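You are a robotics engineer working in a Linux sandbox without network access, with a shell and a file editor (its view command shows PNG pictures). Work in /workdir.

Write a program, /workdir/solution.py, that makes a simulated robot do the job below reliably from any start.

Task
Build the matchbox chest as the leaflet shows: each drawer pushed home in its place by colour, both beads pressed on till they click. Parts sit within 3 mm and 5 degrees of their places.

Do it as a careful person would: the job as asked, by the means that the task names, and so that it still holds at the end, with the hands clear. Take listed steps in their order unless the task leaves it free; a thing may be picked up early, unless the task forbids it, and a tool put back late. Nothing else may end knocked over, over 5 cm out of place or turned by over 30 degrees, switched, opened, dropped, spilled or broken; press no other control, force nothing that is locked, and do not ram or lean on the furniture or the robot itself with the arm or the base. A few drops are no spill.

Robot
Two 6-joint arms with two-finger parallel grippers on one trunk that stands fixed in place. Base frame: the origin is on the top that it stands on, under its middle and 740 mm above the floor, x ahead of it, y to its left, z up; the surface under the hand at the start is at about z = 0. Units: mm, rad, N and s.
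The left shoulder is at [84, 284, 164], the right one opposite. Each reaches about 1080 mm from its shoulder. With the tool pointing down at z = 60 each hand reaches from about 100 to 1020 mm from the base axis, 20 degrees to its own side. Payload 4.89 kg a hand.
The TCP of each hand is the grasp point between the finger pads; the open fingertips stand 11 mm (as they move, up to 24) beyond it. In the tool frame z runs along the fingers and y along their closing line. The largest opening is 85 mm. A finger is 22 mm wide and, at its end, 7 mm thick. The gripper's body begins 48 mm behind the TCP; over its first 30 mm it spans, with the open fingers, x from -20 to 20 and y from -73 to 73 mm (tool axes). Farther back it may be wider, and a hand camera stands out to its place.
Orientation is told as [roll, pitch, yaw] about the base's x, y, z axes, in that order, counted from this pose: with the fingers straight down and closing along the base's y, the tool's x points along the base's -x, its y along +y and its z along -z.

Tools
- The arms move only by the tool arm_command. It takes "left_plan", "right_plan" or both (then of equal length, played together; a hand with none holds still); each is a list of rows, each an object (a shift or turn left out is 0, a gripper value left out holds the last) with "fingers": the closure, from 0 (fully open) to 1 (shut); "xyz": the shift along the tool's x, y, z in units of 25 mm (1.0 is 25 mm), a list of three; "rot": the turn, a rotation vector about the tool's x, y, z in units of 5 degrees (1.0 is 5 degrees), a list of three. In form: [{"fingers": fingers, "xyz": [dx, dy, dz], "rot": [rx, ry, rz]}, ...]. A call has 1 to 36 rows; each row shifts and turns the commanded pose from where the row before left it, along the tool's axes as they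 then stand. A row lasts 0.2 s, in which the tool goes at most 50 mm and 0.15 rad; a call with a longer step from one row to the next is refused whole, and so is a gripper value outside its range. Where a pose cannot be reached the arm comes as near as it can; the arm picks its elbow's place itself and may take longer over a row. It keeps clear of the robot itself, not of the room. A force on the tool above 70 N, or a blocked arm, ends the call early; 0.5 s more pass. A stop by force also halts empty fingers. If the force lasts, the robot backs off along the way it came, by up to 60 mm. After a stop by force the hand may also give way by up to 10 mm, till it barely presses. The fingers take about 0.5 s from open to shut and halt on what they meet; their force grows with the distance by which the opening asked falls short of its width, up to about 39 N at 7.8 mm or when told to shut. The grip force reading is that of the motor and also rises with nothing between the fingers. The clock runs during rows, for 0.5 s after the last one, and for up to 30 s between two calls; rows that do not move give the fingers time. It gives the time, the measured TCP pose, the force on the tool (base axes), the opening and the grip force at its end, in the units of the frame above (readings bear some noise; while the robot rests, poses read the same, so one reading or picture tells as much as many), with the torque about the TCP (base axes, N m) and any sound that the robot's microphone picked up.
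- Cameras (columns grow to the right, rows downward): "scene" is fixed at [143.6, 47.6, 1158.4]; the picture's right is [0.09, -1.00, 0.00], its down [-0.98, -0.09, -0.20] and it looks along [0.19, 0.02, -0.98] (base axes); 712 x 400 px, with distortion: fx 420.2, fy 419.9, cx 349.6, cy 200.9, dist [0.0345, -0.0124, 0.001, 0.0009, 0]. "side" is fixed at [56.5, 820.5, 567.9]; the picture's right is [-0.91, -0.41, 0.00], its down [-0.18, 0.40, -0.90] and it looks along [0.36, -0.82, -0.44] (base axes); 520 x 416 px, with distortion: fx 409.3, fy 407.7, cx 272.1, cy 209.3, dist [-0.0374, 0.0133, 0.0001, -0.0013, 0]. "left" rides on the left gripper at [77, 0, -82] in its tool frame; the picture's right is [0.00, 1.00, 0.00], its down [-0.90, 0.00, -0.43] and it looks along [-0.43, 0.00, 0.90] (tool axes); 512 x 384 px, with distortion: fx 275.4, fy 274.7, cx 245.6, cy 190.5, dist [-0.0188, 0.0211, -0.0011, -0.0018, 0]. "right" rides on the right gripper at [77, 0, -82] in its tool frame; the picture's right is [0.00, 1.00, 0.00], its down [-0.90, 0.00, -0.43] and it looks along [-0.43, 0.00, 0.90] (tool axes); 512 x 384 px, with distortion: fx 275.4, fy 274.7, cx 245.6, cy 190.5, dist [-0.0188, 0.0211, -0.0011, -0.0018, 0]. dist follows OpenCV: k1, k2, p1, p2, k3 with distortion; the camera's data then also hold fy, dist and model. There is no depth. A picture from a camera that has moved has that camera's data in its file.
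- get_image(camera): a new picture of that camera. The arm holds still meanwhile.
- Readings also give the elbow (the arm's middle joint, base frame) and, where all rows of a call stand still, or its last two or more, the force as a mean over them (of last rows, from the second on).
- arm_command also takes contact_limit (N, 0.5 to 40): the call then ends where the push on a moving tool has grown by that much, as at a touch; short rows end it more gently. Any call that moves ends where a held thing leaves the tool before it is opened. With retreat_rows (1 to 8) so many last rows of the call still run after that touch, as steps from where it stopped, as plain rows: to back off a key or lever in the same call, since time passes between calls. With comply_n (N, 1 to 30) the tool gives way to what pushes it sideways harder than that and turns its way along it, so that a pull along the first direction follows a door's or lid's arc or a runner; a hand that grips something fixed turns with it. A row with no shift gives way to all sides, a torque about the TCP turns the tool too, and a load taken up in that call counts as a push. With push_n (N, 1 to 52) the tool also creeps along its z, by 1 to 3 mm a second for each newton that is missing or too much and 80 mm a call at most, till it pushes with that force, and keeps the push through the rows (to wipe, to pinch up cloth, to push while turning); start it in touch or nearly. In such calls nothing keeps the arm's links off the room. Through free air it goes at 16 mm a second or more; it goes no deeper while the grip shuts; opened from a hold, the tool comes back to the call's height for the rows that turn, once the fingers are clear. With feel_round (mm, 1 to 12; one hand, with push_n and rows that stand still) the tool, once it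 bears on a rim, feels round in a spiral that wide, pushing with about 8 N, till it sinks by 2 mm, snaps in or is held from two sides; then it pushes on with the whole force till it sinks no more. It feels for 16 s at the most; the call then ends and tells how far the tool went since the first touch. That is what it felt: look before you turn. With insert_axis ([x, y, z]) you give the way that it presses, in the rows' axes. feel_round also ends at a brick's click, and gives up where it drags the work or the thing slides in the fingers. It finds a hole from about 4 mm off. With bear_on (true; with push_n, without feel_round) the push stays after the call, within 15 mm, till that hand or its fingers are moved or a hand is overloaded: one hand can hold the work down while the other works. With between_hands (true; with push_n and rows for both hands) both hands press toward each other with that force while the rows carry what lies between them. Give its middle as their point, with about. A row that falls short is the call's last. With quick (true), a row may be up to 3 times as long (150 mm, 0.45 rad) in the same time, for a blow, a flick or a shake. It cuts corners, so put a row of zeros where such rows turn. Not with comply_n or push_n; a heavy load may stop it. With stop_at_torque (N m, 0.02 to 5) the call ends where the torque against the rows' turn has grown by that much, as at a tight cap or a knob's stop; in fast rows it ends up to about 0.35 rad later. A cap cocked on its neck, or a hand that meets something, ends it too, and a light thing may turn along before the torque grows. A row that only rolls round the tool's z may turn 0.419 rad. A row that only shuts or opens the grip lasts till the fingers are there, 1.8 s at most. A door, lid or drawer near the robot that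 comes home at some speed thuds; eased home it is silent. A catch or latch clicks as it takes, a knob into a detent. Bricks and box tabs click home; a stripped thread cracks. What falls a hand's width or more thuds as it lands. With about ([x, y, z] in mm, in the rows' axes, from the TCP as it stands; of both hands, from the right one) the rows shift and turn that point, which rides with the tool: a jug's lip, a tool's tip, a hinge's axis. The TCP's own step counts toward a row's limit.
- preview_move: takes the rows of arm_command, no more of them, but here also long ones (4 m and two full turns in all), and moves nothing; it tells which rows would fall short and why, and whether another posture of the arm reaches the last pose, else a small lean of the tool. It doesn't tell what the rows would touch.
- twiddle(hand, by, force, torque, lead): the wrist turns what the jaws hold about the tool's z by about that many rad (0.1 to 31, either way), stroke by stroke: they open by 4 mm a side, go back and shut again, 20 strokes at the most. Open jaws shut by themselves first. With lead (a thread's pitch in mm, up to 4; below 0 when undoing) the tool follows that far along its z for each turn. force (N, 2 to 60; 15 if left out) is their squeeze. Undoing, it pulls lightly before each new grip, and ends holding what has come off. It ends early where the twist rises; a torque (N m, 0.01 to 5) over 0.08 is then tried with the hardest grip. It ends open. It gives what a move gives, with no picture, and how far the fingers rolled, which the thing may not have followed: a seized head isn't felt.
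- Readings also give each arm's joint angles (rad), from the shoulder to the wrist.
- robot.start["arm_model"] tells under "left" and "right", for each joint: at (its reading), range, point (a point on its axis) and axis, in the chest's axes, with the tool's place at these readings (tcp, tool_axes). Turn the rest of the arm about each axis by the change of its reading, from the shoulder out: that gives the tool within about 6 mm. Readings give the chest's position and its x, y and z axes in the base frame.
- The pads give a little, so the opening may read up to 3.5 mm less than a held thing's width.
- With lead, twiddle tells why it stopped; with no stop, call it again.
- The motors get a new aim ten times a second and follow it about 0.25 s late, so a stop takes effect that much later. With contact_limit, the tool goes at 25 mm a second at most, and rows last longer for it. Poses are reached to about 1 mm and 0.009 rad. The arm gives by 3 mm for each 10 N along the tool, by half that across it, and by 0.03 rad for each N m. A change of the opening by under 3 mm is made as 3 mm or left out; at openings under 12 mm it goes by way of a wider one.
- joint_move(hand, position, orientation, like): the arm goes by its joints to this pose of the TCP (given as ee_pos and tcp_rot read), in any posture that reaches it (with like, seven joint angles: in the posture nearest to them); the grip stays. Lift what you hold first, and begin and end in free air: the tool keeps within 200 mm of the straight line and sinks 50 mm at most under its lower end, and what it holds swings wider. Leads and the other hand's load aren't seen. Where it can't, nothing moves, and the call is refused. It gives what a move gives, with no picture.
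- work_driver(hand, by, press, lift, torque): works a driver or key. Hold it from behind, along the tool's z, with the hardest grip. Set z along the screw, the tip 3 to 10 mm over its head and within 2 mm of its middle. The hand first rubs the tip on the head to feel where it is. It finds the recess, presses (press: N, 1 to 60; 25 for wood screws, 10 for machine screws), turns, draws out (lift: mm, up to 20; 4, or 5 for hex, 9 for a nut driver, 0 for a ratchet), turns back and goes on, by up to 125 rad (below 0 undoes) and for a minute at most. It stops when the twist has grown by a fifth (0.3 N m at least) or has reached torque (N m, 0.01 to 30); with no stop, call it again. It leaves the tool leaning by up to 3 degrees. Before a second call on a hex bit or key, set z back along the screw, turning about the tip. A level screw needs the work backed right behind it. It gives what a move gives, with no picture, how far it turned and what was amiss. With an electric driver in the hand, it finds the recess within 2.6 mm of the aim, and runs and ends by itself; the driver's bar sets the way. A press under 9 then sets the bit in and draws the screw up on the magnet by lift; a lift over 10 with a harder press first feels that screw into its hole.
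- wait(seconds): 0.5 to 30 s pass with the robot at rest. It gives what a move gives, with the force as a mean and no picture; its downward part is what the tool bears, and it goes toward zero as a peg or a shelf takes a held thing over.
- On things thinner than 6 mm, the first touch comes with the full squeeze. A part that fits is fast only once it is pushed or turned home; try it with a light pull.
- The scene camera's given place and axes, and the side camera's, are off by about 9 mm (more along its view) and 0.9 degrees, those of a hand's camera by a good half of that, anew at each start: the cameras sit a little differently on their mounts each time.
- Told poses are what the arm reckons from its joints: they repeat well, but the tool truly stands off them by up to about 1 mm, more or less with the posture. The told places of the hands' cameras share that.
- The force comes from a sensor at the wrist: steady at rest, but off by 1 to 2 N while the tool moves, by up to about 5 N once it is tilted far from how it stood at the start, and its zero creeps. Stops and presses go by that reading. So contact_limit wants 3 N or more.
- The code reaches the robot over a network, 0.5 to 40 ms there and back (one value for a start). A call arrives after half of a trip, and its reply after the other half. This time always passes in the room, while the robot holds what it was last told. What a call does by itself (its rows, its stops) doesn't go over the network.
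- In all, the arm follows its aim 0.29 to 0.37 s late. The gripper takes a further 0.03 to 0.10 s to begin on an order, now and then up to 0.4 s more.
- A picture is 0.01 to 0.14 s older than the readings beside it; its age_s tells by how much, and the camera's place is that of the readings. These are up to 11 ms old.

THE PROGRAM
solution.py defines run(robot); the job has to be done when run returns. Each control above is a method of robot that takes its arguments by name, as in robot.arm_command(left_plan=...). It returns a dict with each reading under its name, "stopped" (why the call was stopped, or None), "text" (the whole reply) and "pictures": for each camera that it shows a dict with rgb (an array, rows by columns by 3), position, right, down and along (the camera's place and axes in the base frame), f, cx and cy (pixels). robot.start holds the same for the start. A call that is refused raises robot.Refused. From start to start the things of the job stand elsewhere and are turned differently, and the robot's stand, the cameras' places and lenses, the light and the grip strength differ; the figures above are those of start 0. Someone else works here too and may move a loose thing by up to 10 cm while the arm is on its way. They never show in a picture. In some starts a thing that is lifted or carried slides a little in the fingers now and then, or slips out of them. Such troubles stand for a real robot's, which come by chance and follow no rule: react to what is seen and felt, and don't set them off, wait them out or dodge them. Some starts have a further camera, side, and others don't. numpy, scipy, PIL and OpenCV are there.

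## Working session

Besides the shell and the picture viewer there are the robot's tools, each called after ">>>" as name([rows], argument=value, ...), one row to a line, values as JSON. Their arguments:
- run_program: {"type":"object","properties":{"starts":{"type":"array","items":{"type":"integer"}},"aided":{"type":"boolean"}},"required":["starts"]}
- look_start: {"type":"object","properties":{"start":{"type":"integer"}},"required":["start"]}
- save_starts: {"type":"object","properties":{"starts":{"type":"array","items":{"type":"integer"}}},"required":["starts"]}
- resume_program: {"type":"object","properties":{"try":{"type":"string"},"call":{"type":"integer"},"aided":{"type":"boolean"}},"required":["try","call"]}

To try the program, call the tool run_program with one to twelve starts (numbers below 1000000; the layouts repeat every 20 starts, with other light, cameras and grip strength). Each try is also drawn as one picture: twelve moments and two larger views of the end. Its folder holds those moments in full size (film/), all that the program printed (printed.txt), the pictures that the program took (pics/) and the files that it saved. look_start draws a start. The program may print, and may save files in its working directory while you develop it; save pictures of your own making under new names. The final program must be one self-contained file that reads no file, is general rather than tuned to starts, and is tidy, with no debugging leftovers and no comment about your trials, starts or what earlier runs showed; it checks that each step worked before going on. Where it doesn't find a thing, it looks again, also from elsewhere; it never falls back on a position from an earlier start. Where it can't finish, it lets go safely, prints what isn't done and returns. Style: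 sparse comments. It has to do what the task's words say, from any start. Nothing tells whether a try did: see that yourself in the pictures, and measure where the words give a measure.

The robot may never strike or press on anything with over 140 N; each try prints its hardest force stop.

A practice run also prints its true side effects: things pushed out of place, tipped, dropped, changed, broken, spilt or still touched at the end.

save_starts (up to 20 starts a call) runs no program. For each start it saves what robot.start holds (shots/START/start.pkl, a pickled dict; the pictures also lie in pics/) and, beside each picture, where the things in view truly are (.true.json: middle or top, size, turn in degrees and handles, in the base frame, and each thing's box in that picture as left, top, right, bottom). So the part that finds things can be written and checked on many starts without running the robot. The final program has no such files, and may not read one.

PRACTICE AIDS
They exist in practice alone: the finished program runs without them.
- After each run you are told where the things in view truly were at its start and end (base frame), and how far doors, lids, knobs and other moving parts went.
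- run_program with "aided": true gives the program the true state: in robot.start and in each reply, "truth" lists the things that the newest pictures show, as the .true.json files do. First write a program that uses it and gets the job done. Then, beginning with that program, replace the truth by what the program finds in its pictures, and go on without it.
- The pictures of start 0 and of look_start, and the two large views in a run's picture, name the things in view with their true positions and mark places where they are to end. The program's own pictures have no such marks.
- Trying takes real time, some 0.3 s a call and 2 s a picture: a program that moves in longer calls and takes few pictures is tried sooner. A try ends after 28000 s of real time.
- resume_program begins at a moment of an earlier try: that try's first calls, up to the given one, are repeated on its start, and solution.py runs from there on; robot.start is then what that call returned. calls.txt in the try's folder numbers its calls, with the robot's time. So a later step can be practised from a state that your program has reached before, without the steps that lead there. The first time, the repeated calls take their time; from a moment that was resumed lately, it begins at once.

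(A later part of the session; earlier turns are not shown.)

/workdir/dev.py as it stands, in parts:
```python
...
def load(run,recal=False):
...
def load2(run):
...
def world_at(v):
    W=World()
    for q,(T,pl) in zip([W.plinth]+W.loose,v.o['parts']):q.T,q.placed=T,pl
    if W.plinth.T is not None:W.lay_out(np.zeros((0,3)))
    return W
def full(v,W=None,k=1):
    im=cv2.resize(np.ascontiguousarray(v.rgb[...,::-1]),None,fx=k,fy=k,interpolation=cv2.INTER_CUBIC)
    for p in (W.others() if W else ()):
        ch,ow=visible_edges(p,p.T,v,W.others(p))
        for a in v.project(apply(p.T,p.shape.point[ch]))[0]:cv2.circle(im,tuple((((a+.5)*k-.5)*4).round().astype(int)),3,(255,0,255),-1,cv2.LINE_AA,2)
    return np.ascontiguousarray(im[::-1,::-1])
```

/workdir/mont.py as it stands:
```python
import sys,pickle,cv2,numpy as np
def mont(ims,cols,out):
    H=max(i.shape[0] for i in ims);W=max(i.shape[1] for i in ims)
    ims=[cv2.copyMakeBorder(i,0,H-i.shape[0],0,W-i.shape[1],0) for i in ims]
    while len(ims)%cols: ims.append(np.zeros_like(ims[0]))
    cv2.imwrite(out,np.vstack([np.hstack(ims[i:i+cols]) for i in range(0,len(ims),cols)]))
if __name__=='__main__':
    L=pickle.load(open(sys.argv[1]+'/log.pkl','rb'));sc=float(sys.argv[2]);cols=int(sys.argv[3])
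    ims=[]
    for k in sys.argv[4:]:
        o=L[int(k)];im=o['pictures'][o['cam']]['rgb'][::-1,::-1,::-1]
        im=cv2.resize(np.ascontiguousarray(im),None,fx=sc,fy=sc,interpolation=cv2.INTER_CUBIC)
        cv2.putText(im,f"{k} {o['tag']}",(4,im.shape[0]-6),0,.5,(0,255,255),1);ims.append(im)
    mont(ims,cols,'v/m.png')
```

```bash
cd /workdir && cat dev.py rs.py x.sh show.sh mk.sh t9.py t19.py lay.py; ls runs x v | head -120
```

```text
import pickle,glob,os,sys,time
exec(''.join(open(f'/workdir/src/{n}.py').read() for n in ('a_geo','b_parts','c_vision','d_world','e_arm','f_grips','g_task')))
def dbg(*a):pass
from mont import mont
SH={'storey':(STOREY,'wood'),'top':(TOP,'brown'),'crest':(CREST,'warm'),'bead':(BEAD,'yellow'),'drawer':(DRAWER,None),'plinth':(PLINTH,'brown')}
def load(run,recal=False):
    L=pickle.load(open(run+'/log.pkl','rb'));cams={n:Camera() for n in('left','right')};V=[]
    for o in L:
        v=View(o['pictures'][o['cam']],cams[o['cam']],o['T'],o['opening']);v.tag=o['tag'];v.side=o['cam'];v.thing=o.get('thing');V.append(v)
    f=run+'/cal2.pkl'
    if recal or not os.path.exists(f):
        out={}
        for n,c in cams.items():
            pts=calibrate(c,[v for v in V if v.side==n and v.tag=='cal']);out[n]=(c.correction,c.cast,pts)
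        pickle.dump(out,open(f,'wb'))
    out=pickle.load(open(f,'rb'))
    for n,c in cams.items():c.correction,c.cast,c.cloud=out[n]
    return V,cams
def truth_part(t,V):
    k=t['name'].split()[-1];sh,col=SH[k];c=(sh.corners.min(0)+sh.corners.max(0))/2
    T=shift(*t['centre'])@turn('z',t['yaw']+90)@shift(*-c)
    p=Part(k,sh,col);p.T=T;p.tilt=t['tilt']
    if col is None:
        sc={c:sum(float(sample(v.signal(c),v.project(p.middle[None,None])[0])[0,0]) for v in V) for c in('red','green','blue')};p.colour=max(sc,key=sc.get)
    return p
def draw(p,T,v,others=(),k=3,pad=14,size=None,reach=1):
    ch,ow=visible_edges(p,T,v,others);px=v.project(apply(T,p.shape.corners))[0]
    lo=np.maximum(px.min(0)-pad,0).astype(int);hi=np.minimum(px.max(0)+pad,[511,383]).astype(int)
    if size:k=size/max(hi-lo)
    im=cv2.resize(np.ascontiguousarray(v.rgb[lo[1]:hi[1],lo[0]:hi[0],::-1]),None,fx=k,fy=k,interpolation=cv2.INTER_CUBIC)
    if len(ch):
        off,con,g=measure_edges(p,T,v,ch,ow,reach);q=v.project(apply(T,p.shape.point[ch]))[0]
        for a,o,c in zip(q,off,con):
            cv2.circle(im,tuple((((a-lo+.5)*k-.5)*4).round().astype(int)),5,(255,0,255) if c<.15 else (0,255,0) if abs(o)<.7 else (0,0,255),-1,cv2.LINE_AA,2)
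    return np.ascontiguousarray(im[::-1,::-1])
RUNS=sorted(glob.glob('/workdir/runs/00[89]*'))
def rect(v,T,o,ex,ey,ru,rv,k=6,grid=10,gain=1):
    u,w=np.meshgrid(np.arange(ru[0],ru[1],1/k),np.arange(rv[0],rv[1],1/k))
    P=apply(T,np.array(o,float)+u[...,None]*np.array(ex,float)+w[...,None]*np.array(ey,float))
    im=cv2.remap(v.rgb[...,::-1].copy(),v.project(P)[0].astype(np.float32),None,cv2.INTER_CUBIC)
    im=np.clip(im*float(gain),0,255).astype(np.uint8)
    for a in range(int(np.ceil(ru[0]/grid))*grid,int(ru[1]),grid):
        x=int(round((a-ru[0])*k));cv2.putText(im,str(a),(x-8,10),0,.35,(255,255,0),1)
        for b in range(int(np.ceil(rv[0]/grid))*grid,int(rv[1]),grid):
            cv2.drawMarker(im,(x,int(round((b-rv[0])*k))),(255,255,0),cv2.MARKER_CROSS,4,1)
    for b in range(int(np.ceil(rv[0]/grid))*grid,int(rv[1]),grid):cv2.putText(im,str(b),(0,int((b-rv[0])*k)+3),0,.35,(255,255,0),1)
    return im
def load2(run):
    run=sorted(glob.glob(f'/workdir/runs/{run}*'))[0] if not run.startswith('/') else run
    D=pickle.load(open(run+'/log.pkl','rb'));cams={}
    for n,(c,k) in D['cams'].items():cams[n]=Camera();cams[n].correction,cams[n].cast=c,k
    V=[]
    for o in D['log']:
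        p=dict(o['pic']);p['rgb']=cv2.imdecode(p['rgb'],1)
        v=View(p,cams[o['cam']],o['T'],o['opening']);v.o=o;v.side=o['cam'];V.append(v)
    return V,cams
def world_at(v):
    W=World()
    for q,(T,pl) in zip([W.plinth]+W.loose,v.o['parts']):q.T,q.placed=T,pl
    if W.plinth.T is not None:W.lay_out(np.zeros((0,3)))
    return W
def full(v,W=None,k=1):
    im=cv2.resize(np.ascontiguousarray(v.rgb[...,::-1]),None,fx=k,fy=k,interpolation=cv2.INTER_CUBIC)
    for p in (W.others() if W else ()):
        ch,ow=visible_edges(p,p.T,v,W.others(p))
        for a in v.project(apply(p.T,p.shape.point[ch]))[0]:cv2.circle(im,tuple((((a+.5)*k-.5)*4).round().astype(int)),3,(255,0,255),-1,cv2.LINE_AA,2)
    return np.ascontiguousarray(im[::-1,::-1])
import pickle,sys,glob,os
run=sorted(glob.glob(f'/workdir/runs/{sys.argv[1]}*'))[0];c=pickle.load(open(run+'/checks.pkl','rb'))[int(sys.argv[2])]
os.system('./mk.sh');open('solution.py','a').write(f"\nRESUME = pickle.loads({pickle.dumps(c)!r})\n"+(open(sys.argv[3]).read() if len(sys.argv)>3 else ''));print(os.path.basename(run),'call',c['call'])
#!/bin/bash
cd /workdir; cat src/[a-g]_*.py src/z_dev.py $1 > solution.py; python3 -c "import solution"
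#!/bin/bash
# brief digest of runs
for r in "$@"; do for d in /workdir/runs/$r*; do echo "## $(basename $d)"; grep -a "DROP\|TROUBLE\|CRASH\|lost\|again\|STOPPED\|staging\|not gripped\|cpu\|None\|HEARD.*\(thud\|crack\)\|insert.*(-\?[12], \|insert.*, -\?[12])" $d/dbg.txt | cut -c1-${W:-170}; done; done
#!/bin/bash
cd /workdir
if [ "$1" = final ]; then cat src/[a-g]_*.py | grep -v '#DEV' > solution.py; else cat src/[a-g]_*.py src/z_dev.py > solution.py; fi
python3 -c "import solution" && wc -l solution.py
from dev import *
from lay import things
class Stub:
    Refused=KeyError
    def __init__(s):s.start=pickle.load(open('shots/0/start.pkl','rb'))
    def preview_move(s,**k):return {'text':'ok'}
def builder(n):
    B=Builder(Stub());W=B.world;ts=things(n)
    def T_of(t,sh):
        c=(sh.corners.min(0)+sh.corners.max(0))/2;T=shift(*t['centre'])@turn('z',t['yaw']+90)@shift(*-c)
        return T
    W.plinth.T=T_of([t for t in ts if 'plinth' in t['name']][0],PLINTH);W.lay_out(np.zeros((0,3)))
    W.leaflet=np.array([1,0,-.45,-(W.plinth.T[0,3]+150)])/norm([1,.45])
    for key,pool in(('storey',W.storeys),('top',[W.top]),('bead',W.beads),('crest',[W.crest]),('drawer',W.drawers)):
        for p,t in zip(pool,[t for t in ts if t['name'].endswith(key)]):
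            p.T=T_of(t,p.shape)
            if key=='bead':p.T=W.rest(BEAD,np.array(t['centre'][:2]),turn('yz',(t['tilt'],t['yaw']*(t['tilt']>0))))
            elif t['tilt']>1:p.T=W.rest(p.shape,p.middle[:2],turn('z',t['yaw']+90))
    return B
if __name__=='__main__':
  for n in range(int(sys.argv[1]),20,2):
    B=builder(n);W=B.world;out=[]
    for s in B.seats:
        p=min((p for p in s.pool if not p.placed),key=B.effort)
        if p.T is None:out.append(p.name+' MISSING');p.placed=True;continue
        t0=time.time();arm=B.nearest(p.middle)[0];pl=B.direct(arm,p,s);tag=''
        if not pl:pl=B.staged(arm,p,s);tag='STAGED '
        if not pl:out.append(p.name+' NONE')
        elif tag or pl.grip.cost>3 and p.shape is not DRAWER:out.append(f"{p.name[:5]} {tag}{arm.side[0]} c{pl.grip.cost:.1f} l{tool_angles(pl.start@pl.grip.tool)[1]:.0f}"+(f" {time.time()-t0:.0f}s" if time.time()-t0>1 else ''))
        s.part=p;p.T=s.home;p.placed=True
    print(n,' | '.join(out),flush=True)
from dev import *
import re
def sets():
    f='/tmp/beadsets.pkl'
    if os.path.exists(f):return pickle.load(open(f,'rb'))
    S=[]
    for run in RUNS:
        V,cams=load(run)
        for c in {tuple(v.thing['centre']) for v in V if v.tag=='bead'}:
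            g=[v for v in V if v.tag=='bead' and tuple(v.thing['centre'])==c];S.append((run[-7:],g[:4],g[0].thing))
    for run in sorted(glob.glob('runs/01[567]*')):
        V,c=load2(os.path.abspath(run))
        for l in open(run+'/dbg.txt'):
            m=re.match(r'\[\d+ \d+s p(\d+)\] examined bead \[(.*?)\].* (\d+)$',l.strip())
            if m:
                n,k=int(m[1]),int(m[3]);pos=np.array(m[2].split(),float);g=V[n-k:n]
                ts=[t for v in g for t in v.o['truth'] or [] if 'bead' in t['name']]
                S.append((run[-7:],g,min(ts,key=lambda t:norm(t['centre']-pos))))
    for _,g,_ in S:
        for v in g:v.o=None;v.fingers=[]
    import dev
    pickle.dump(S,open(f,'wb'));return S
W=World()
def holes(centre,axes,views):
    tot=np.zeros(len(axes))
    a=np.cross(axes,[.01,.02,1]);a/=norm(a,axis=1,keepdims=True);disc=RING[None,:,:1]*a[:,None]+RING[None,:,1:2]*np.cross(axes,a)[:,None]
    for v in views:
        sight=v.eye[:3,3]-centre;sight/=norm(sight)
        mouth=(centre-8*axes)[:,None]
        dark,light=(sample(v.rgb[...,0].astype(np.float32),v.project(mouth+r*disc)[0]) for r in(1.6,4.9))
        facing=-axes@sight
        tot+=ramp(facing,.2,.4)*ramp(dark.mean(1)/np.percentile(light,25,axis=1),.9,.4)
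    return tot
if __name__=='__main__':
  for name,g,t in sets():
    p=Part('bead',BEAD,'yellow');c=np.array(t['centre'],float)+[1,-1,0]
    T,s=fit(p,shift(*c)@shift(*-BEAD.middle),g,(),(7,3,1.5),(5,5,5,.5,.5,.5));c=apply(T,BEAD.middle)
    C=[(0,0),(180,0)]+[(tip,y) for tip in(90,139) for y in range(-180,180,6)]
    axes=np.array([turn('yz',k)[:3,2] for k in C]);h=holes(c,axes,g);k=h.argmax()
    far=axes@axes[k]<.75
    print(name,len(g),'true',t['tilt'],wrap(t['yaw']+90),'up %.2f'%s,'best',C[k],'%.2f'%h[k],'next',C[np.flatnonzero(far)[h[far].argmax()]],'%.2f'%h[far].max())
import json,cv2,numpy as np,glob
from mont import mont
def things(s):
    out=[]
    for f in glob.glob(f'shots/{s}/pics/*.true.json'):
        for t in json.load(open(f))['things']:
            if not any(t['name']==u['name'] and np.linalg.norm(np.subtract(t['centre'],u['centre']))<3 for u in out):out.append(t)
    return out
if __name__=='__main__':
  ims=[]
  for s in range(20):
    im=np.full((250,470,3),255,np.uint8);k=.42
    P=lambda p:(int((430-p[1])*k),int((620-p[0])*k))
    n=0
    for t in things(s):
        c=np.array(t['centre'][:2]);a=np.radians(t['yaw']);R=np.array([[np.cos(a),-np.sin(a)],[np.sin(a),np.cos(a)]])
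        q=[c+R@(np.array(d)*t['size'][:2]/2) for d in((1,1),(1,-1),(-1,-1),(-1,1))]
        col=(0,0,255) if t['tilt']>5 else (0,0,0)
        cv2.polylines(im,[np.array([P(p) for p in q])],True,col,1)
        if 'drawer' in t['name']:cv2.circle(im,P(c+R@[0,-30]),2,(255,0,0),-1)
        if 'bead' in t['name']:cv2.putText(im,f"{t['tilt']}",P(c+[0,-10]),0,.35,(0,128,0),1)
        n+=1
    cv2.putText(im,f'{s} n{n}',(2,12),0,.45,(0,0,255),1);ims.append(im)
  mont(ims,4,'v/lay.png')
runs:
002_start0
003_start0
004_start0
005_start0
006_start0
007_start0
008_start12
008_start3
009_start10
009_start15
009_start17
009_start5
009_start7
009_start9
010_start0
011_start0
012_start0
013_start0
014_start0
015_start0
016_start1
016_start2
016_start4
016_start6
017_start1
017_start12
017_start3
017_start4
017_start6
017_start9

v:
a.png
a.txt
lay.png
m.png
m1.png
m2.png
m3.png
m4.png
sc0.png
sc1.png
sc2.png
sc3.png
sc4.png

x:
a.py
```

```bash
cd /workdir && grep -a -n "=====\|TROUBLE\|STOPPED\|DROP\|HEARD\|verify\|pushed" runs/017_start1/dbg.txt | cut -c1-190 | tail -70
```

```text
32:[98 116s p30] ===== 0 storey 1
54:[168 220s p47] verify storey 0.0 [ 0.07 -0.05  0.02] 0.1 0.82
55:[168 220s p47] ===== 1 storey 2
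68:[203 266s p54] verify storey 0.0 [0.19 0.05 0.03] 0.6 0.67
69:[203 266s p54] ===== 2 storey 3
82:[242 315s p61] verify storey 0.0 [ 0.11 -0.01  0.  ] 0.4 0.73
83:[242 315s p61] ===== 3 top
96:[277 359s p68] verify top 0.0 [-0.   -0.04 -0.02] 0.1 0.77
97:[277 359s p68] ===== 4 left bead
126:[343 430s p77] HEARD heard: snap
130:[354 439s p80] verify bead 0 [0.63 0.26 0.37] 0.3 0.91
131:[354 439s p80] ===== 5 right bead
143:[400 503s p89] HEARD heard: snap
147:[411 513s p92] verify bead 0 [0.63 0.17 0.42] 0.6 0.93
148:[411 513s p92] ===== 6 crest
192:[517 660s p101] TROUBLE the crest doesn't go in
236:[617 801s p111] TROUBLE the crest doesn't go in
257:[677 892s p119] TROUBLE the left arm was stopped in row 3 (left hand): the force on the tool changed by as much as was asked; the commanded pose now lies on the row's line, as far along 
268:[713 939s p126] STOPPED stopped in row 5 (left hand): the held thing left the tool; the commanded pose is now the measured one
269:[713 939s p126] DROP crest [404.6  94.8 160.1] y-90 t0 0.0
270:[713 939s p126] TROUBLE the crest slipped out of the fingers
320:[836 1145s p162] TROUBLE a crest is not to be seen
337:[890 1234s p178] TROUBLE a crest is not to be seen
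358:[948 1325s p194] TROUBLE a crest is not to be seen
375:[1002 1419s p210] TROUBLE a crest is not to be seen
392:[1056 1512s p226] TROUBLE a crest is not to be seen
409:[1111 1611s p242] TROUBLE a crest is not to be seen
426:[1167 1713s p258] TROUBLE a crest is not to be seen
443:[1223 1812s p274] TROUBLE a crest is not to be seen
444:[1223 1812s p274] ===== 7 blue drawer of storey 1
473:[1299 1910s p281] pushed [ 0.01 -0.23 -0.9 ] [-0.5  0.9 -0.1]
476:[1310 1920s p284] verify blue drawer 0 [ 0.02 -0.06  0.12] 0.0 0.69
477:[1310 1920s p284] ===== 8 green drawer of storey 1
504:[1373 2000s p291] pushed [-0.59  0.01 -0.1 ] [ 0.2  1.4 -0.4]
507:[1384 2009s p294] verify green drawer 0 [-0.07  0.08  0.07] 0.0 0.53
508:[1384 2009s p294] ===== 9 red drawer of storey 2
608:[1578 2232s p310] pushed [ 0.36 -0.24 -0.7 ] [-1.2  2.8  0.3]
611:[1589 2242s p313] verify red drawer 0 [-0.35  0.01  0.1 ] 0.0 0.57
612:[1589 2242s p313] ===== 10 blue drawer of storey 2
629:[1648 2330s p321] pushed [ 0.73  0.31 -0.8 ] [-3.4  0.8  0.2]
632:[1659 2339s p324] verify blue drawer 0 [ 0.06 -0.09  0.02] 0.0 0.56
633:[1659 2339s p324] ===== 11 green drawer of storey 3
661:[1723 2414s p331] pushed [ 0.72 -0.36 -0.4 ] [-0.9  1.6  0.1]
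664:[1734 2423s p334] verify green drawer 0 [-0.19  0.09  0.05] 0.0 0.5
665:[1734 2423s p334] ===== 12 red drawer of storey 3
1163:[2567 3015s p398] ===== review
1166:[2577 3025s p401] verify bead 0 [-0.43  0.11  0.5 ] 0.1 0.74
1167:[2577 3025s p401] verify bead 0 [-0.01 -0.36  0.5 ] 0.0 0.84
1168:[2577 3025s p401] verify blue drawer 0 [-0.36  0.04  0.05] 0.0 0.55
1169:[2577 3025s p401] verify green drawer 0 [-0.34  0.01  0.07] 0.0 0.64
1170:[2577 3025s p401] verify red drawer 0 [-0.29  0.2   0.12] 0.0 0.66
1171:[2577 3025s p401] verify blue drawer 0 [ 0.31 -0.1   0.07] 0.0 0.6
1172:[2577 3025s p401] verify green drawer 0 [-0.66  0.29  0.24] 0.0 0.56
1184:[2678 3203s p425] STOPPED stopped in row 7 (left hand): the force on the tool passed its limit at 70 N (the readings are from after the stop); the commanded pose is now the measured one
1215:[2790 3401s p449] TROUBLE the crest is out of reach
1218:[2800 3417s p451] TROUBLE the crest is out of reach
1221:[2810 3432s p453] TROUBLE the crest is out of reach
1224:[2820 3448s p455] TROUBLE the crest is out of reach
1227:[2830 3463s p457] TROUBLE the crest is out of reach
1230:[2840 3479s p459] TROUBLE the crest is out of reach
1233:[2850 3494s p461] TROUBLE the crest is out of reach
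1236:[2860 3510s p463] TROUBLE the crest is out of reach
1239:[2870 3525s p465] TROUBLE the crest is out of reach
1242:[2880 3541s p467] TROUBLE the crest is out of reach
1245:[2890 3556s p469] TROUBLE the crest is out of reach
```

```bash
cd /workdir && grep -a -n -A14 "===== review" runs/017_start6/dbg.txt | cut -c1-190; cat x/a.py
```

```text
674:[1076 836s p134] ===== review
675-[1081 879s p135] reach left [ 260. -226.  157.    0.   30.    0.] (row 4: the arm would meet the other arm; short by 55.0 mm and 0.0 rad
676-[1082 879s p135] reach left [ 260. -226.  157.    0.   30.    0.] (row 3: the arm would meet the other arm; short by 32.0 mm and 0.0 rad
677-[1083 879s p135] reach left [ 260. -226.  157.    0.   30.    0.] (row 8: the arm would meet the other arm; short by 19.0 mm and 0.0 rad
678-[1084 879s p135] reach left [ 260. -226.  157.    0.   30.    0.] (row 9: the arm would meet the other arm; short by 29.0 mm and 0.0 rad
679-[1085 879s p135] reach left [ 230. -241.  183.    0.   30.    0.] (row 4: the arm would meet the other arm; short by 46.0 mm and 0.0 rad
680-[1086 879s p135] reach left [ 230. -241.  183.    0.   30.    0.] (row 3: the arm would meet the other arm; short by 27.0 mm and 0.0 rad
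681-[1087 879s p135] reach left [ 230. -241.  183.    0.   30.    0.] (row 8: the arm would meet the other arm; short by 51.0 mm and 0.0 rad
682-[1088 879s p135] reach left [ 230. -241.  183.    0.   30.    0.] (row 8: the arm would meet the other arm; short by 7.0 mm and 0.0 rad;
683-[1091 881s p136] chest [ 339.89 -119.62   11.71] 0.05 0.47
684-[1091 881s p136] support [-0.02 -0.07 -0.  ] 0.05 0.51
685-[1091 881s p136] verify bead 0 [0.1  0.08 0.36] 0.0 0.42
686-[1091 881s p136] verify bead 0 [0. 0. 0.] 0.0 0.0
687-[1091 881s p136] verify crest 0 [-0.01 -0.05  0.31] 0.1 0.56
688-[1091 881s p136] verify blue drawer 0 [0.39 0.12 0.03] 0.0 0.72
def _run(robot):
    B=Builder(robot);arm=B.left;T0=shift(z=40)@arm.T;C=arm.T.copy();rng=np.random.default_rng(0)
    def go(G,**k):
        nonlocal C
        n=int(max(gap(C,G)[0]/30,gap(C,G)[1]/7))+1;m=arm.T;arm.T=C
        rows=arm.rows(arm.path([arm.stop(C),arm.stop(G)]));arm.T=m
        arm.command(rows+[{},{}],**k);C=G
        dbg((arm.T-C)[:3,3].round(1),(C[:3,:3]@np.degrees(turn_between(C,arm.T))).round(2))
    for i in range(12):go(shift(*rng.uniform(-20,20,3))@T0)
    dbg('rot')
    for i in range(16):go(shift(*rng.uniform(-20,20,3))@T0@turn('xyz',rng.uniform(-8,8,3)))
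    dbg('same')
    for i in range(8):go(shift(z=10*(i%2))@T0)
```

```bash
cd /workdir && sed -n '665,700p;1150,1163p;1173,1216p' runs/017_start1/dbg.txt | cut -c1-200; sed -n '508,540p' runs/017_start1/dbg.txt | cut -c1-200
```

```text
[1734 2423s p334] ===== 12 red drawer of storey 3
[1742 2437s p336] best red drawer [(0.9), (0.7), (0.33), (0.31)]
[1742 2437s p336] examined red drawer [ 388.5 -449.6   22. ] y-90 t0 0.9 2
[1743 2437s p336] reach right [ 352. -449.   81.    0.   20.   -0.] (row 5: joint 6 at its end (1 is at the shoulder); short by 10.0 mm an
[1744 2437s p336] reach right [ 362. -449.   84.    0.   10.   -0.] (row 5: joint 6 at its end (1 is at the shoulder); short by 10.0 mm an
[1745 2437s p336] reach right [ 352. -449.   81.    0.   20.   -0.] (row 5: joint 6 at its end (1 is at the shoulder); short by 10.0 mm an
[1746 2437s p336] reach right [ 351. -449.   84.    0.   20.   -0.] (row 5: joint 6 at its end (1 is at the shoulder); short by 10.0 mm an
[1747 2437s p336] reach right [ 373. -449.   85.    0.   -0.   -0.] (row 5: joint 6 at its end (1 is at the shoulder); short by 10.0 mm an
[1748 2437s p336] reach right [ 362. -449.   84.    0.   10.   -0.] (row 5: joint 6 at its end (1 is at the shoulder); short by 10.0 mm an
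[1749 2437s p336] reach right [ 362. -449.   87.    0.   10.   -0.] (row 5: joint 6 at its end (1 is at the shoulder); short by 10.0 mm an
[1750 2437s p336] reach right [ 342. -449.   77.    0.   30.   -0.] (row 5: joint 6 at its end (1 is at the shoulder); short by 10.0 mm an
[1751 2437s p336] reach right [ 351. -449.   84.    0.   20.   -0.] (row 5: joint 6 at its end (1 is at the shoulder); short by 10.0 mm an
[1752 2437s p336] reach right [ 373. -449.   88.    0.   -0.   -0.] (row 5: joint 6 at its end (1 is at the shoulder); short by 10.0 mm an
[1753 2437s p336] reach right [ 373. -449.   85.    0.   -0.   -0.] (row 5: joint 6 at its end (1 is at the shoulder); short by 10.0 mm an
[1754 2437s p336] reach right [ 362. -449.   87.    0.   10.   -0.] (row 5: joint 6 at its end (1 is at the shoulder); short by 10.0 mm an
[1757 2444s p336] reach left [ 352. -449.   81.    0.   20.   -0.] (row 20: the arm would meet the other arm; short by 46.0 mm and 0.0 ra
[1758 2444s p336] reach left [ 362. -449.   84.    0.   10.   -0.] (row 20: the arm would meet the other arm; short by 61.0 mm and 0.0 ra
[1759 2444s p336] reach left [ 352. -449.   81.    0.   20.   -0.] (row 20: the arm would meet the other arm; short by 46.0 mm and 0.0 ra
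[1760 2444s p336] reach left [ 351. -449.   84.    0.   20.   -0.] (row 20: the arm would meet the other arm; short by 43.0 mm and 0.0 ra
[1761 2444s p336] reach left [ 342. -449.   77.    0.   30.   -0.] (row 17: the arm would meet the other arm; short by 17.0 mm and 0.0 ra
[1762 2444s p336] reach left [ 373. -449.   85.    0.   -0.   -0.] (row 20: the arm would meet the other arm; short by 45.0 mm and 0.0 ra
[1763 2444s p336] reach left [ 362. -449.   84.    0.   10.   -0.] (row 20: the arm would meet the other arm; short by 61.0 mm and 0.0 ra
[1764 2444s p336] reach left [ 362. -449.   87.    0.   10.   -0.] (row 20: the arm would meet the other arm; short by 61.0 mm and 0.0 ra
[1765 2444s p336] reach left [ 351. -449.   84.    0.   20.   -0.] (row 20: the arm would meet the other arm; short by 43.0 mm and 0.0 ra
[1766 2444s p336] reach left [ 342. -449.   77.    0.   30.   -0.] (row 17: the arm would meet the other arm; short by 17.0 mm and 0.0 ra
[1767 2444s p336] reach left [ 340. -449.   79.    0.   30.   -0.] (row 17: the arm would meet the other arm; short by 19.0 mm and 0.0 ra
[1768 2444s p336] reach left [ 373. -449.   88.    0.   -0.   -0.] (row 20: the arm would meet the other arm; short by 45.0 mm and 0.0 ra
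[1769 2444s p336] reach right [ 352. -449.   81.    0.   20.   -0.] (row 12: the arm would meet the robot's body; short by 20.0 mm and 0.0
[1771 2444s p336] staging right [ 0. 10. -0.] [-0. 10.  0.] [ 394. -450.   12.]
[1774 2448s p337] hover red drawer [0.21 0.14 0.01] [0.25 0.19] 0.81
[1777 2453s p337] down [-0.86 -0.25 -0.73] [-0.2  1.2  0.1]
[1783 2459s p338] in hand red drawer 2 [-0.23 -0.02  0.08] [ 0.   -0.16 -0.01] 0.62
[1794 2475s p340] best red drawer [(0.9), (0.7), (0.33), (0.31)]
[1794 2475s p340] examined red drawer [ 388.8 -449.5   21.9] y-90 t0 0.9 2
[1795 2475s p340] reach right [ 352. -450.   81.    0.   20.    0.] (row 5: joint 6 at its end (1 is at the shoulder); short by 16.0 mm an
[1796 2475s p340] reach right [ 362. -450.   84.    0.   10.    0.] (row 5: joint 6 at its end (1 is at the shoulder); short by 16.0 mm an
[2541 2995s p396] reach left [ 342. -449.   76.   -0.   30.    0.] (row 17: the arm would meet the other arm; short by 19.0 mm and 0.0 ra
[2542 2995s p396] reach left [ 373. -449.   85.   -0.   -0.    0.] (row 20: the arm would meet the other arm; short by 47.0 mm and 0.0 ra
[2543 2995s p396] reach left [ 362. -449.   84.   -0.   10.    0.] (row 20: the arm would meet the other arm; short by 62.0 mm and 0.0 ra
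[2544 2995s p396] reach left [ 362. -449.   87.   -0.   10.    0.] (row 20: the arm would meet the other arm; short by 62.0 mm and 0.0 ra
[2545 2995s p396] reach left [ 351. -449.   84.   -0.   20.    0.] (row 20: the arm would meet the other arm; short by 41.0 mm and 0.0 ra
[2546 2995s p396] reach left [ 342. -449.   76.   -0.   30.    0.] (row 17: the arm would meet the other arm; short by 19.0 mm and 0.0 ra
[2547 2995s p396] reach left [ 340. -449.   79.   -0.   30.    0.] (row 17: the arm would meet the other arm; short by 20.0 mm and 0.0 ra
[2548 2995s p396] reach left [ 373. -449.   88.   -0.   -0.    0.] (row 20: the arm would meet the other arm; short by 47.0 mm and 0.0 ra
[2549 2995s p396] reach right [ 352. -449.   81.   -0.   20.    0.] (row 12: the arm would meet the robot's body; short by 20.0 mm and 0.0
[2551 2995s p396] staging right [-0. 10.  0.] [-0. 10.  0.] [ 394. -450.   12.]
[2554 2999s p397] hover red drawer [ 0.17 -0.07  0.02] [0.19 0.17] 0.79
[2557 3004s p397] down [ 0.45 -0.24  0.46] [ 0.1  0.7 -0.3]
[2563 3009s p398] in hand red drawer 2 [ 0.88 -0.15  0.39] [-0.01  2.15  0.  ] 0.61
[2567 3015s p398] ===== review
[2633 3122s p417] best crest [(0.15)]
[2633 3122s p417] best crest [(0.77), (0.29)]
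[2641 3135s p419] best crest [(0.74)]
[2641 3135s p419] examined crest [431.7 152.3  15. ] y-89 t89 0.74 2
[2650 3154s p419] dragged crest [431.7 152.3  15. ] y-89 t89 [40.  0.  0.] 0 0
[2650 3154s p419] lost crest [431.7 152.3  15. ] y-89 t89
[2664 3177s p423] best crest [(0.18)]
[2664 3177s p423] best crest [(0.85), (0.3)]
[2664 3177s p423] found again crest [458.7 152.7  14.9] y-89 t90
[2670 3187s p425] best crest [(0.78)]
[2670 3187s p425] examined crest [459.1 152.6  15. ] y-89 t89 0.78 2
[2678 3203s p425] STOPPED stopped in row 7 (left hand): the force on the tool passed its limit at 70 N (the readings are from after the stop); the commanded pose is now the measured one
[2679 3204s p425] dragged crest [459.1 152.6  15. ] y-89 t89 [35. 20.  0.] 0 0
[2679 3204s p425] lost crest [459.1 152.6  15. ] y-89 t89
[2693 3227s p429] best crest [(0.13)]
[2693 3227s p429] best crest [(0.82), (0.29)]
[2693 3227s p429] found again crest [464.1 155.2  14.7] y-89 t89
[2699 3237s p431] best crest [(0.77)]
[2699 3237s p431] examined crest [464.3 155.1  15.1] y-89 t89 0.77 2
[2708 3256s p431] dragged crest [464.3 155.1  15.1] y-89 t89 [35. 20.  0.] 0 0
[2708 3256s p431] lost crest [464.3 155.1  15.1] y-89 t89
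[2722 3278s p435] best crest [(0.15)]
[2722 3278s p435] best crest [(0.81), (0.3)]
[2722 3278s p435] found again crest [492.  170.4  14.8] y-89 t89
[2728 3289s p437] best crest [(0.79)]
[2728 3289s p437] examined crest [492.2 170.4  14.9] y-89 t89 0.79 2
[2737 3308s p437] dragged crest [492.2 170.4  14.9] y-89 t89 [20. 35.  0.] 0 0
[2737 3308s p437] lost crest [492.2 170.4  14.9] y-89 t89
[2751 3330s p441] best crest [(0.1)]
[2751 3330s p441] best crest [(0.85), (0.37)]
[2751 3330s p441] found again crest [509.4 199.9  14.7] y-89 t89
[2757 3341s p443] best crest [(0.77)]
[2757 3341s p443] examined crest [509.6 200.   14.7] y-89 t90 0.77 2
[2766 3361s p443] dragged crest [509.6 200.   14.7] y-89 t90 [35. 20.  0.] -90 0
[2766 3361s p443] lost crest [509.6 200.   14.7] y-89 t90
[2780 3384s p447] best crest [(0.18)]
[2780 3384s p447] best crest [(0.66), (0.32)]
[2780 3384s p447] best crest [(0.29), (0.25)]
[2780 3384s p447] best crest [(0.0), (0.0)]
[2780 3384s p447] found again crest [532.2 209.1  12.2] y-88 t114
[2786 3393s p449] best crest [(0.65)]
[2786 3393s p449] examined crest [532.3 209.5  12.4] y-89 t116 0.65 2
[2790 3401s p449] TROUBLE the crest is out of reach
[2797 3410s p451] best crest [(0.65)]
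[1384 2009s p294] ===== 9 red drawer of storey 2
[1392 2029s p296] best red drawer [(0.85), (0.65), (0.24), (0.22)]
[1392 2029s p296] examined red drawer [ 340.3 -520.3   22.1] y77 t0 0.85 2
[1393 2029s p296] reach right [ 376. -529.   81. -193.   20.   -0.] (row 16: joint 6 at its end (1 is at the shoulder); short by 4.0 mm an
[1394 2029s p296] reach right [ 366. -527.   84. -193.   10.   -0.] (row 16: joint 6 at its end (1 is at the shoulder); short by 4.0 mm an
[1395 2029s p296] reach right [ 376. -529.   81. -193.   20.   -0.] (row 16: joint 6 at its end (1 is at the shoulder); short by 4.0 mm an
[1396 2029s p296] reach right [ 377. -529.   84. -193.   20.   -0.] (row 16: joint 6 at its end (1 is at the shoulder); short by 4.0 mm an
[1397 2029s p296] reach right [ 386. -531.   77. -193.   30.   -0.] (row 16: joint 6 at its end (1 is at the shoulder); short by 4.0 mm an
[1398 2029s p296] reach right [ 355. -524.   85. -193.   -0.   -0.] (row 16: joint 6 at its end (1 is at the shoulder); short by 4.0 mm an
[1399 2029s p296] reach right [ 366. -527.   84. -193.   10.   -0.] (row 16: joint 6 at its end (1 is at the shoulder); short by 4.0 mm an
[1400 2029s p296] reach right [ 366. -527.   87. -193.   10.   -0.] (row 16: joint 6 at its end (1 is at the shoulder); short by 4.0 mm an
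[1401 2029s p296] reach right [ 377. -529.   84. -193.   20.   -0.] (row 16: joint 6 at its end (1 is at the shoulder); short by 4.0 mm an
[1402 2029s p296] reach right [ 386. -531.   77. -193.   30.   -0.] (row 16: joint 6 at its end (1 is at the shoulder); short by 4.0 mm an
[1403 2029s p296] reach right [ 387. -531.   79. -193.   30.   -0.] (row 16: joint 6 at its end (1 is at the shoulder); short by 4.0 mm an
[1404 2029s p296] reach right [ 355. -524.   88. -193.   -0.   -0.] (row 16: joint 6 at its end (1 is at the shoulder); short by 4.0 mm an
[1407 2032s p296] reach left [ 376. -529.   81. -193.   20.   -0.] (row 27: joint 3 at its end (1 is at the shoulder); short by 57.0 mm a
[1408 2032s p296] reach left [ 366. -527.   84. -193.   10.   -0.] (row 27: joint 3 at its end (1 is at the shoulder); short by 21.0 mm a
[1409 2032s p296] reach left [ 376. -529.   81. -193.   20.   -0.] (row 27: joint 3 at its end (1 is at the shoulder); short by 57.0 mm a
[1410 2032s p296] reach left [ 377. -529.   84. -193.   20.   -0.] (row 27: joint 3 at its end (1 is at the shoulder); short by 58.0 mm a
[1411 2032s p296] reach left [ 386. -531.   77. -193.   30.   -0.] (row 26: joint 3 at its end (1 is at the shoulder); short by 38.0 mm a
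[1412 2032s p296] reach left [ 355. -524.   85. -193.   -0.   -0.] (row 27: the arm would meet the other arm; short by 20.0 mm and 0.0 ra
[1413 2032s p296] reach left [ 366. -527.   84. -193.   10.   -0.] (row 27: joint 3 at its end (1 is at the shoulder); short by 21.0 mm a
[1414 2032s p296] reach left [ 366. -527.   87. -193.   10.   -0.] (row 27: joint 3 at its end (1 is at the shoulder); short by 21.0 mm a
[1415 2032s p296] reach left [ 377. -529.   84. -193.   20.   -0.] (row 27: joint 3 at its end (1 is at the shoulder); short by 58.0 mm a
[1416 2032s p296] reach left [ 386. -531.   77. -193.   30.   -0.] (row 26: joint 3 at its end (1 is at the shoulder); short by 38.0 mm a
[1417 2032s p296] reach left [ 387. -531.   79. -193.   30.   -0.] (row 26: joint 3 at its end (1 is at the shoulder); short by 39.0 mm a
[1418 2032s p296] reach left [ 355. -524.   88. -193.   -0.   -0.] (row 27: the arm would meet the other arm; short by 20.0 mm and 0.0 ra
[1419 2032s p296] reach right [ 376. -529.   81. -193.   20.   -0.] (row 15: joint 6 at its end (1 is at the shoulder); short by 9.0 mm an
[1420 2032s p296] reach right [ 366. -527.   84. -193.   10.   -0.] (row 15: joint 6 at its end (1 is at the shoulder); short by 9.0 mm an
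[1421 2032s p296] reach right [ 376. -529.   81. -193.   20.   -0.] (row 15: joint 6 at its end (1 is at the shoulder); short by 9.0 mm an
[1422 2032s p296] reach right [ 377. -529.   84. -193.   20.   -0.] (row 15: joint 6 at its end (1 is at the shoulder); short by 9.0 mm an
[1423 2032s p296] reach right [ 355. -524.   85. -193.   -0.   -0.] (row 15: joint 6 at its end (1 is at the shoulder); short by 9.0 mm an
[1424 2032s p296] reach right [ 366. -527.   84. -193.   10.   -0.] (row 15: joint 6 at its end (1 is at the shoulder); short by 9.0 mm an
```

```bash
cd /workdir && sed -n '268,322p' runs/017_start1/dbg.txt | cut -c1-120 | grep -av "best crest" ; cat > t20.py <<'E'
from dev import *
V,c=load2('017_start1/'[:-1])
g=V[126:146]
print([ (t['name'],t['centre'],t['tilt']) for v in g[:4] for t in v.o['truth'] if 'crest' in t['name']][:2])
W=world_at(g[0])
mont([full(v,W) for v in g[:4]],2,'v/m.png')
E
OMP_NUM_THREADS=1 python3 t20.py
```

```text
[713 939s p126] STOPPED stopped in row 5 (left hand): the held thing left the tool; the commanded pose is now the measur
[713 939s p126] DROP crest [404.6  94.8 160.1] y-90 t0 0.0
[713 939s p126] TROUBLE the crest slipped out of the fingers
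[782 1057s p146] found again crest None
[836 1145s p162] TROUBLE a crest is not to be seen
[('crest', [405.0, 151.0, 32.0], 0), ('crest', [405.0, 151.0, 32.0], 0)]
```

View /workdir/v/m.png

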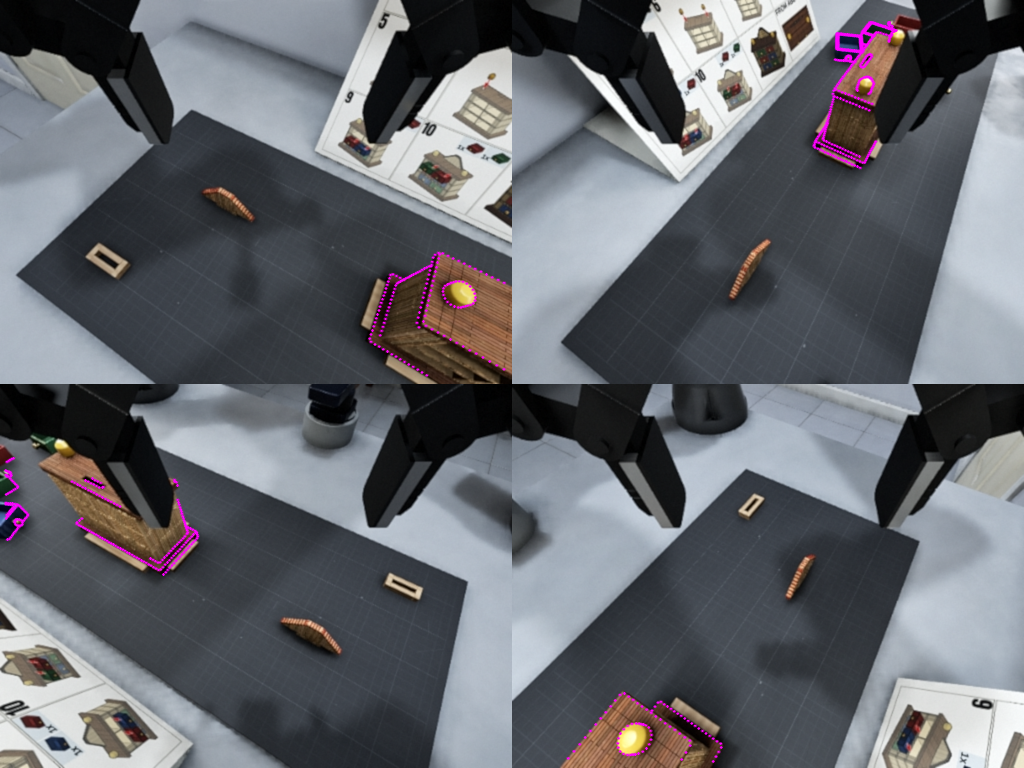

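```bash
cd /workdir && grep -ah "touch\|insert bead\|insert crest" runs/017_start{3,4,12,6}/dbg.txt runs/016*/dbg.txt | cut -d']' -f2- | cut -c1-110 | awk '{printf "%s |", $0; if (NR%2==0) print ""}' | head -40; python3 - <<'E'
import json,glob
for f in glob.glob('shots/0/pics/*scene*.true.json'):
    d=json.load(open(f));print({t['name']:(t['centre'],t['size']) for t in d['things'] if not any(k in t['name'] for k in('drawer','storey','bead'))})
E
```

```text
 insert bead (0, 0) left 1.6 short 2 [-0.31  0.13  1.6 ] [0.  0.7 2.5] | touch -0.3993339174882635 [0.3 0.1 0.9] |
 insert bead (0, 0) left 2.69 short 3.5 [0.03 0.3  2.69] [1.4 2.7 2. ] | touch -2.1892280516141795 [ 0.3 -0.8 -0.8] |
 touch -0.634805954296155 [ 0.  -0.7  0.6] | insert crest (0, 0) left 1.86 short 0 [-0.15 -0.36  1.86] [-0.2 -0.5  0.7] |
 insert bead (0, 0) left 1.72 short 2 [ 0.72 -0.03  1.72] [-1.  -2.3  2.8] | touch -0.5243478565435566 [0.3 0.2 0.4] |
 insert bead (0, 0) left 9.48 short 2 [-0.14  0.12  9.48] [ 0.2 -0.1 -0.1] | insert bead (1, 0) left 1.18 short 2 [ 0.7  -0.35  1.18] [ 0.1 -0.4  1.1] |
 touch -0.2784934002120565 [-0.5  0.   1.5] | insert crest (0, 0) left -0.78 short 0 [-0.17 -0.33 -0.78] [-0.7  0.4  2.5] |
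 insert bead (0, 0) left 1.51 short 2 [-0.31  0.21  1.51] [0.3 0.3 2.6] | touch -0.7089302977698821 [0.6 0.2 0.4] |
 insert bead (0, 0) left 2.16 short 3.5 [-0.   -0.09  2.16] [ 0.4 -0.5  0.5] | touch -1.0555634794618243 [-0.2 -0.2  1.7] |
 insert crest (0, 0) left -0.21 short 0 [ 0.26 -0.05 -0.21] [-0.2 -0.2  3.4] | insert bead (0, 0) left 1.5 short 2 [ 0.12 -0.36  1.5 ] [-0.3  1.4  3. ] |
 touch -0.6002817560145672 [-0.3  0.6  1.8] | insert bead (0, 0) left 1.3 short 2 [0.09 0.08 1.3 ] [-0.2 -1.   2.9] |
 touch -0.2000225523734116 [ 0.4 -0.2  0.6] | insert crest (0, 0) left -0.46 short 0 [ 0.05 -0.71 -0.46] [-0.2  1.4  2.9] |
 insert bead (0, 0) left 1.64 short 2 [ 0.35 -0.14  1.64] [ 0.4 -0.7  3.8] | touch -0.44379749568514626 [ 1.  -1.   2.1] |
 insert bead (0, 0) left 1.65 short 2 [0.44 0.06 1.65] [ 0.9 -0.4  3.5] | touch -0.550965279981483 [ 0.9 -0.2  1.3] |
 insert crest (0, 0) left 2.39 short 0 [0.81 0.45 2.39] [-1.3 -0.2  2.7] | insert bead (0, 0) left 0.67 short 2 [-0.09 -0.44  0.67] [ 0.9 -1.9  1.1] |
 touch 0.5259927529465358 [ 0.1 -0.4  1.3] | insert bead (0, 0) left 9.87 short 2 [0.56 0.2  9.87] [0.3 0.2 0.5] |
 insert bead (1, 0) left 9.97 short 2 [0.51 0.33 9.97] [0.1 0.3 0.3] | insert bead (-1, 0) left 9.87 short 2 [-0.27  0.6   9.87] [0.6 0.5 0.4] |
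 insert bead (0, 1) left 9.47 short 2 [-0.2   0.22  9.47] [0.3 0.1 0.4] | insert bead (0, -1) left 1.67 short 2 [ 0.48 -1.21  1.67] [ 0.6 -3.7  2.3] |
 touch -0.670727516903213 [ 0.3 -0.4  0.9] | insert crest (0, 0) left -0.56 short 0 [ 0.1   0.68 -0.56] [-0.2 -0.5  1.4] |
{'chest top': ([462.0, 228.0, 17.0], [144.0, 59.0, 9.0]), 'crest': ([284.0, 225.0, 33.0], [72.0, 5.0, 40.0]), 'chest kit leaflet': ([642.0, -137.0, 133.0], [420.0, 193.0, 265.0]), 'chest plinth': ([389.0, -120.0, 68.0], [148.0, 74.0, 112.0]), 'chest kit board': ([374.0, -120.0, 11.0], [840.0, 300.0, 21.0])}
```

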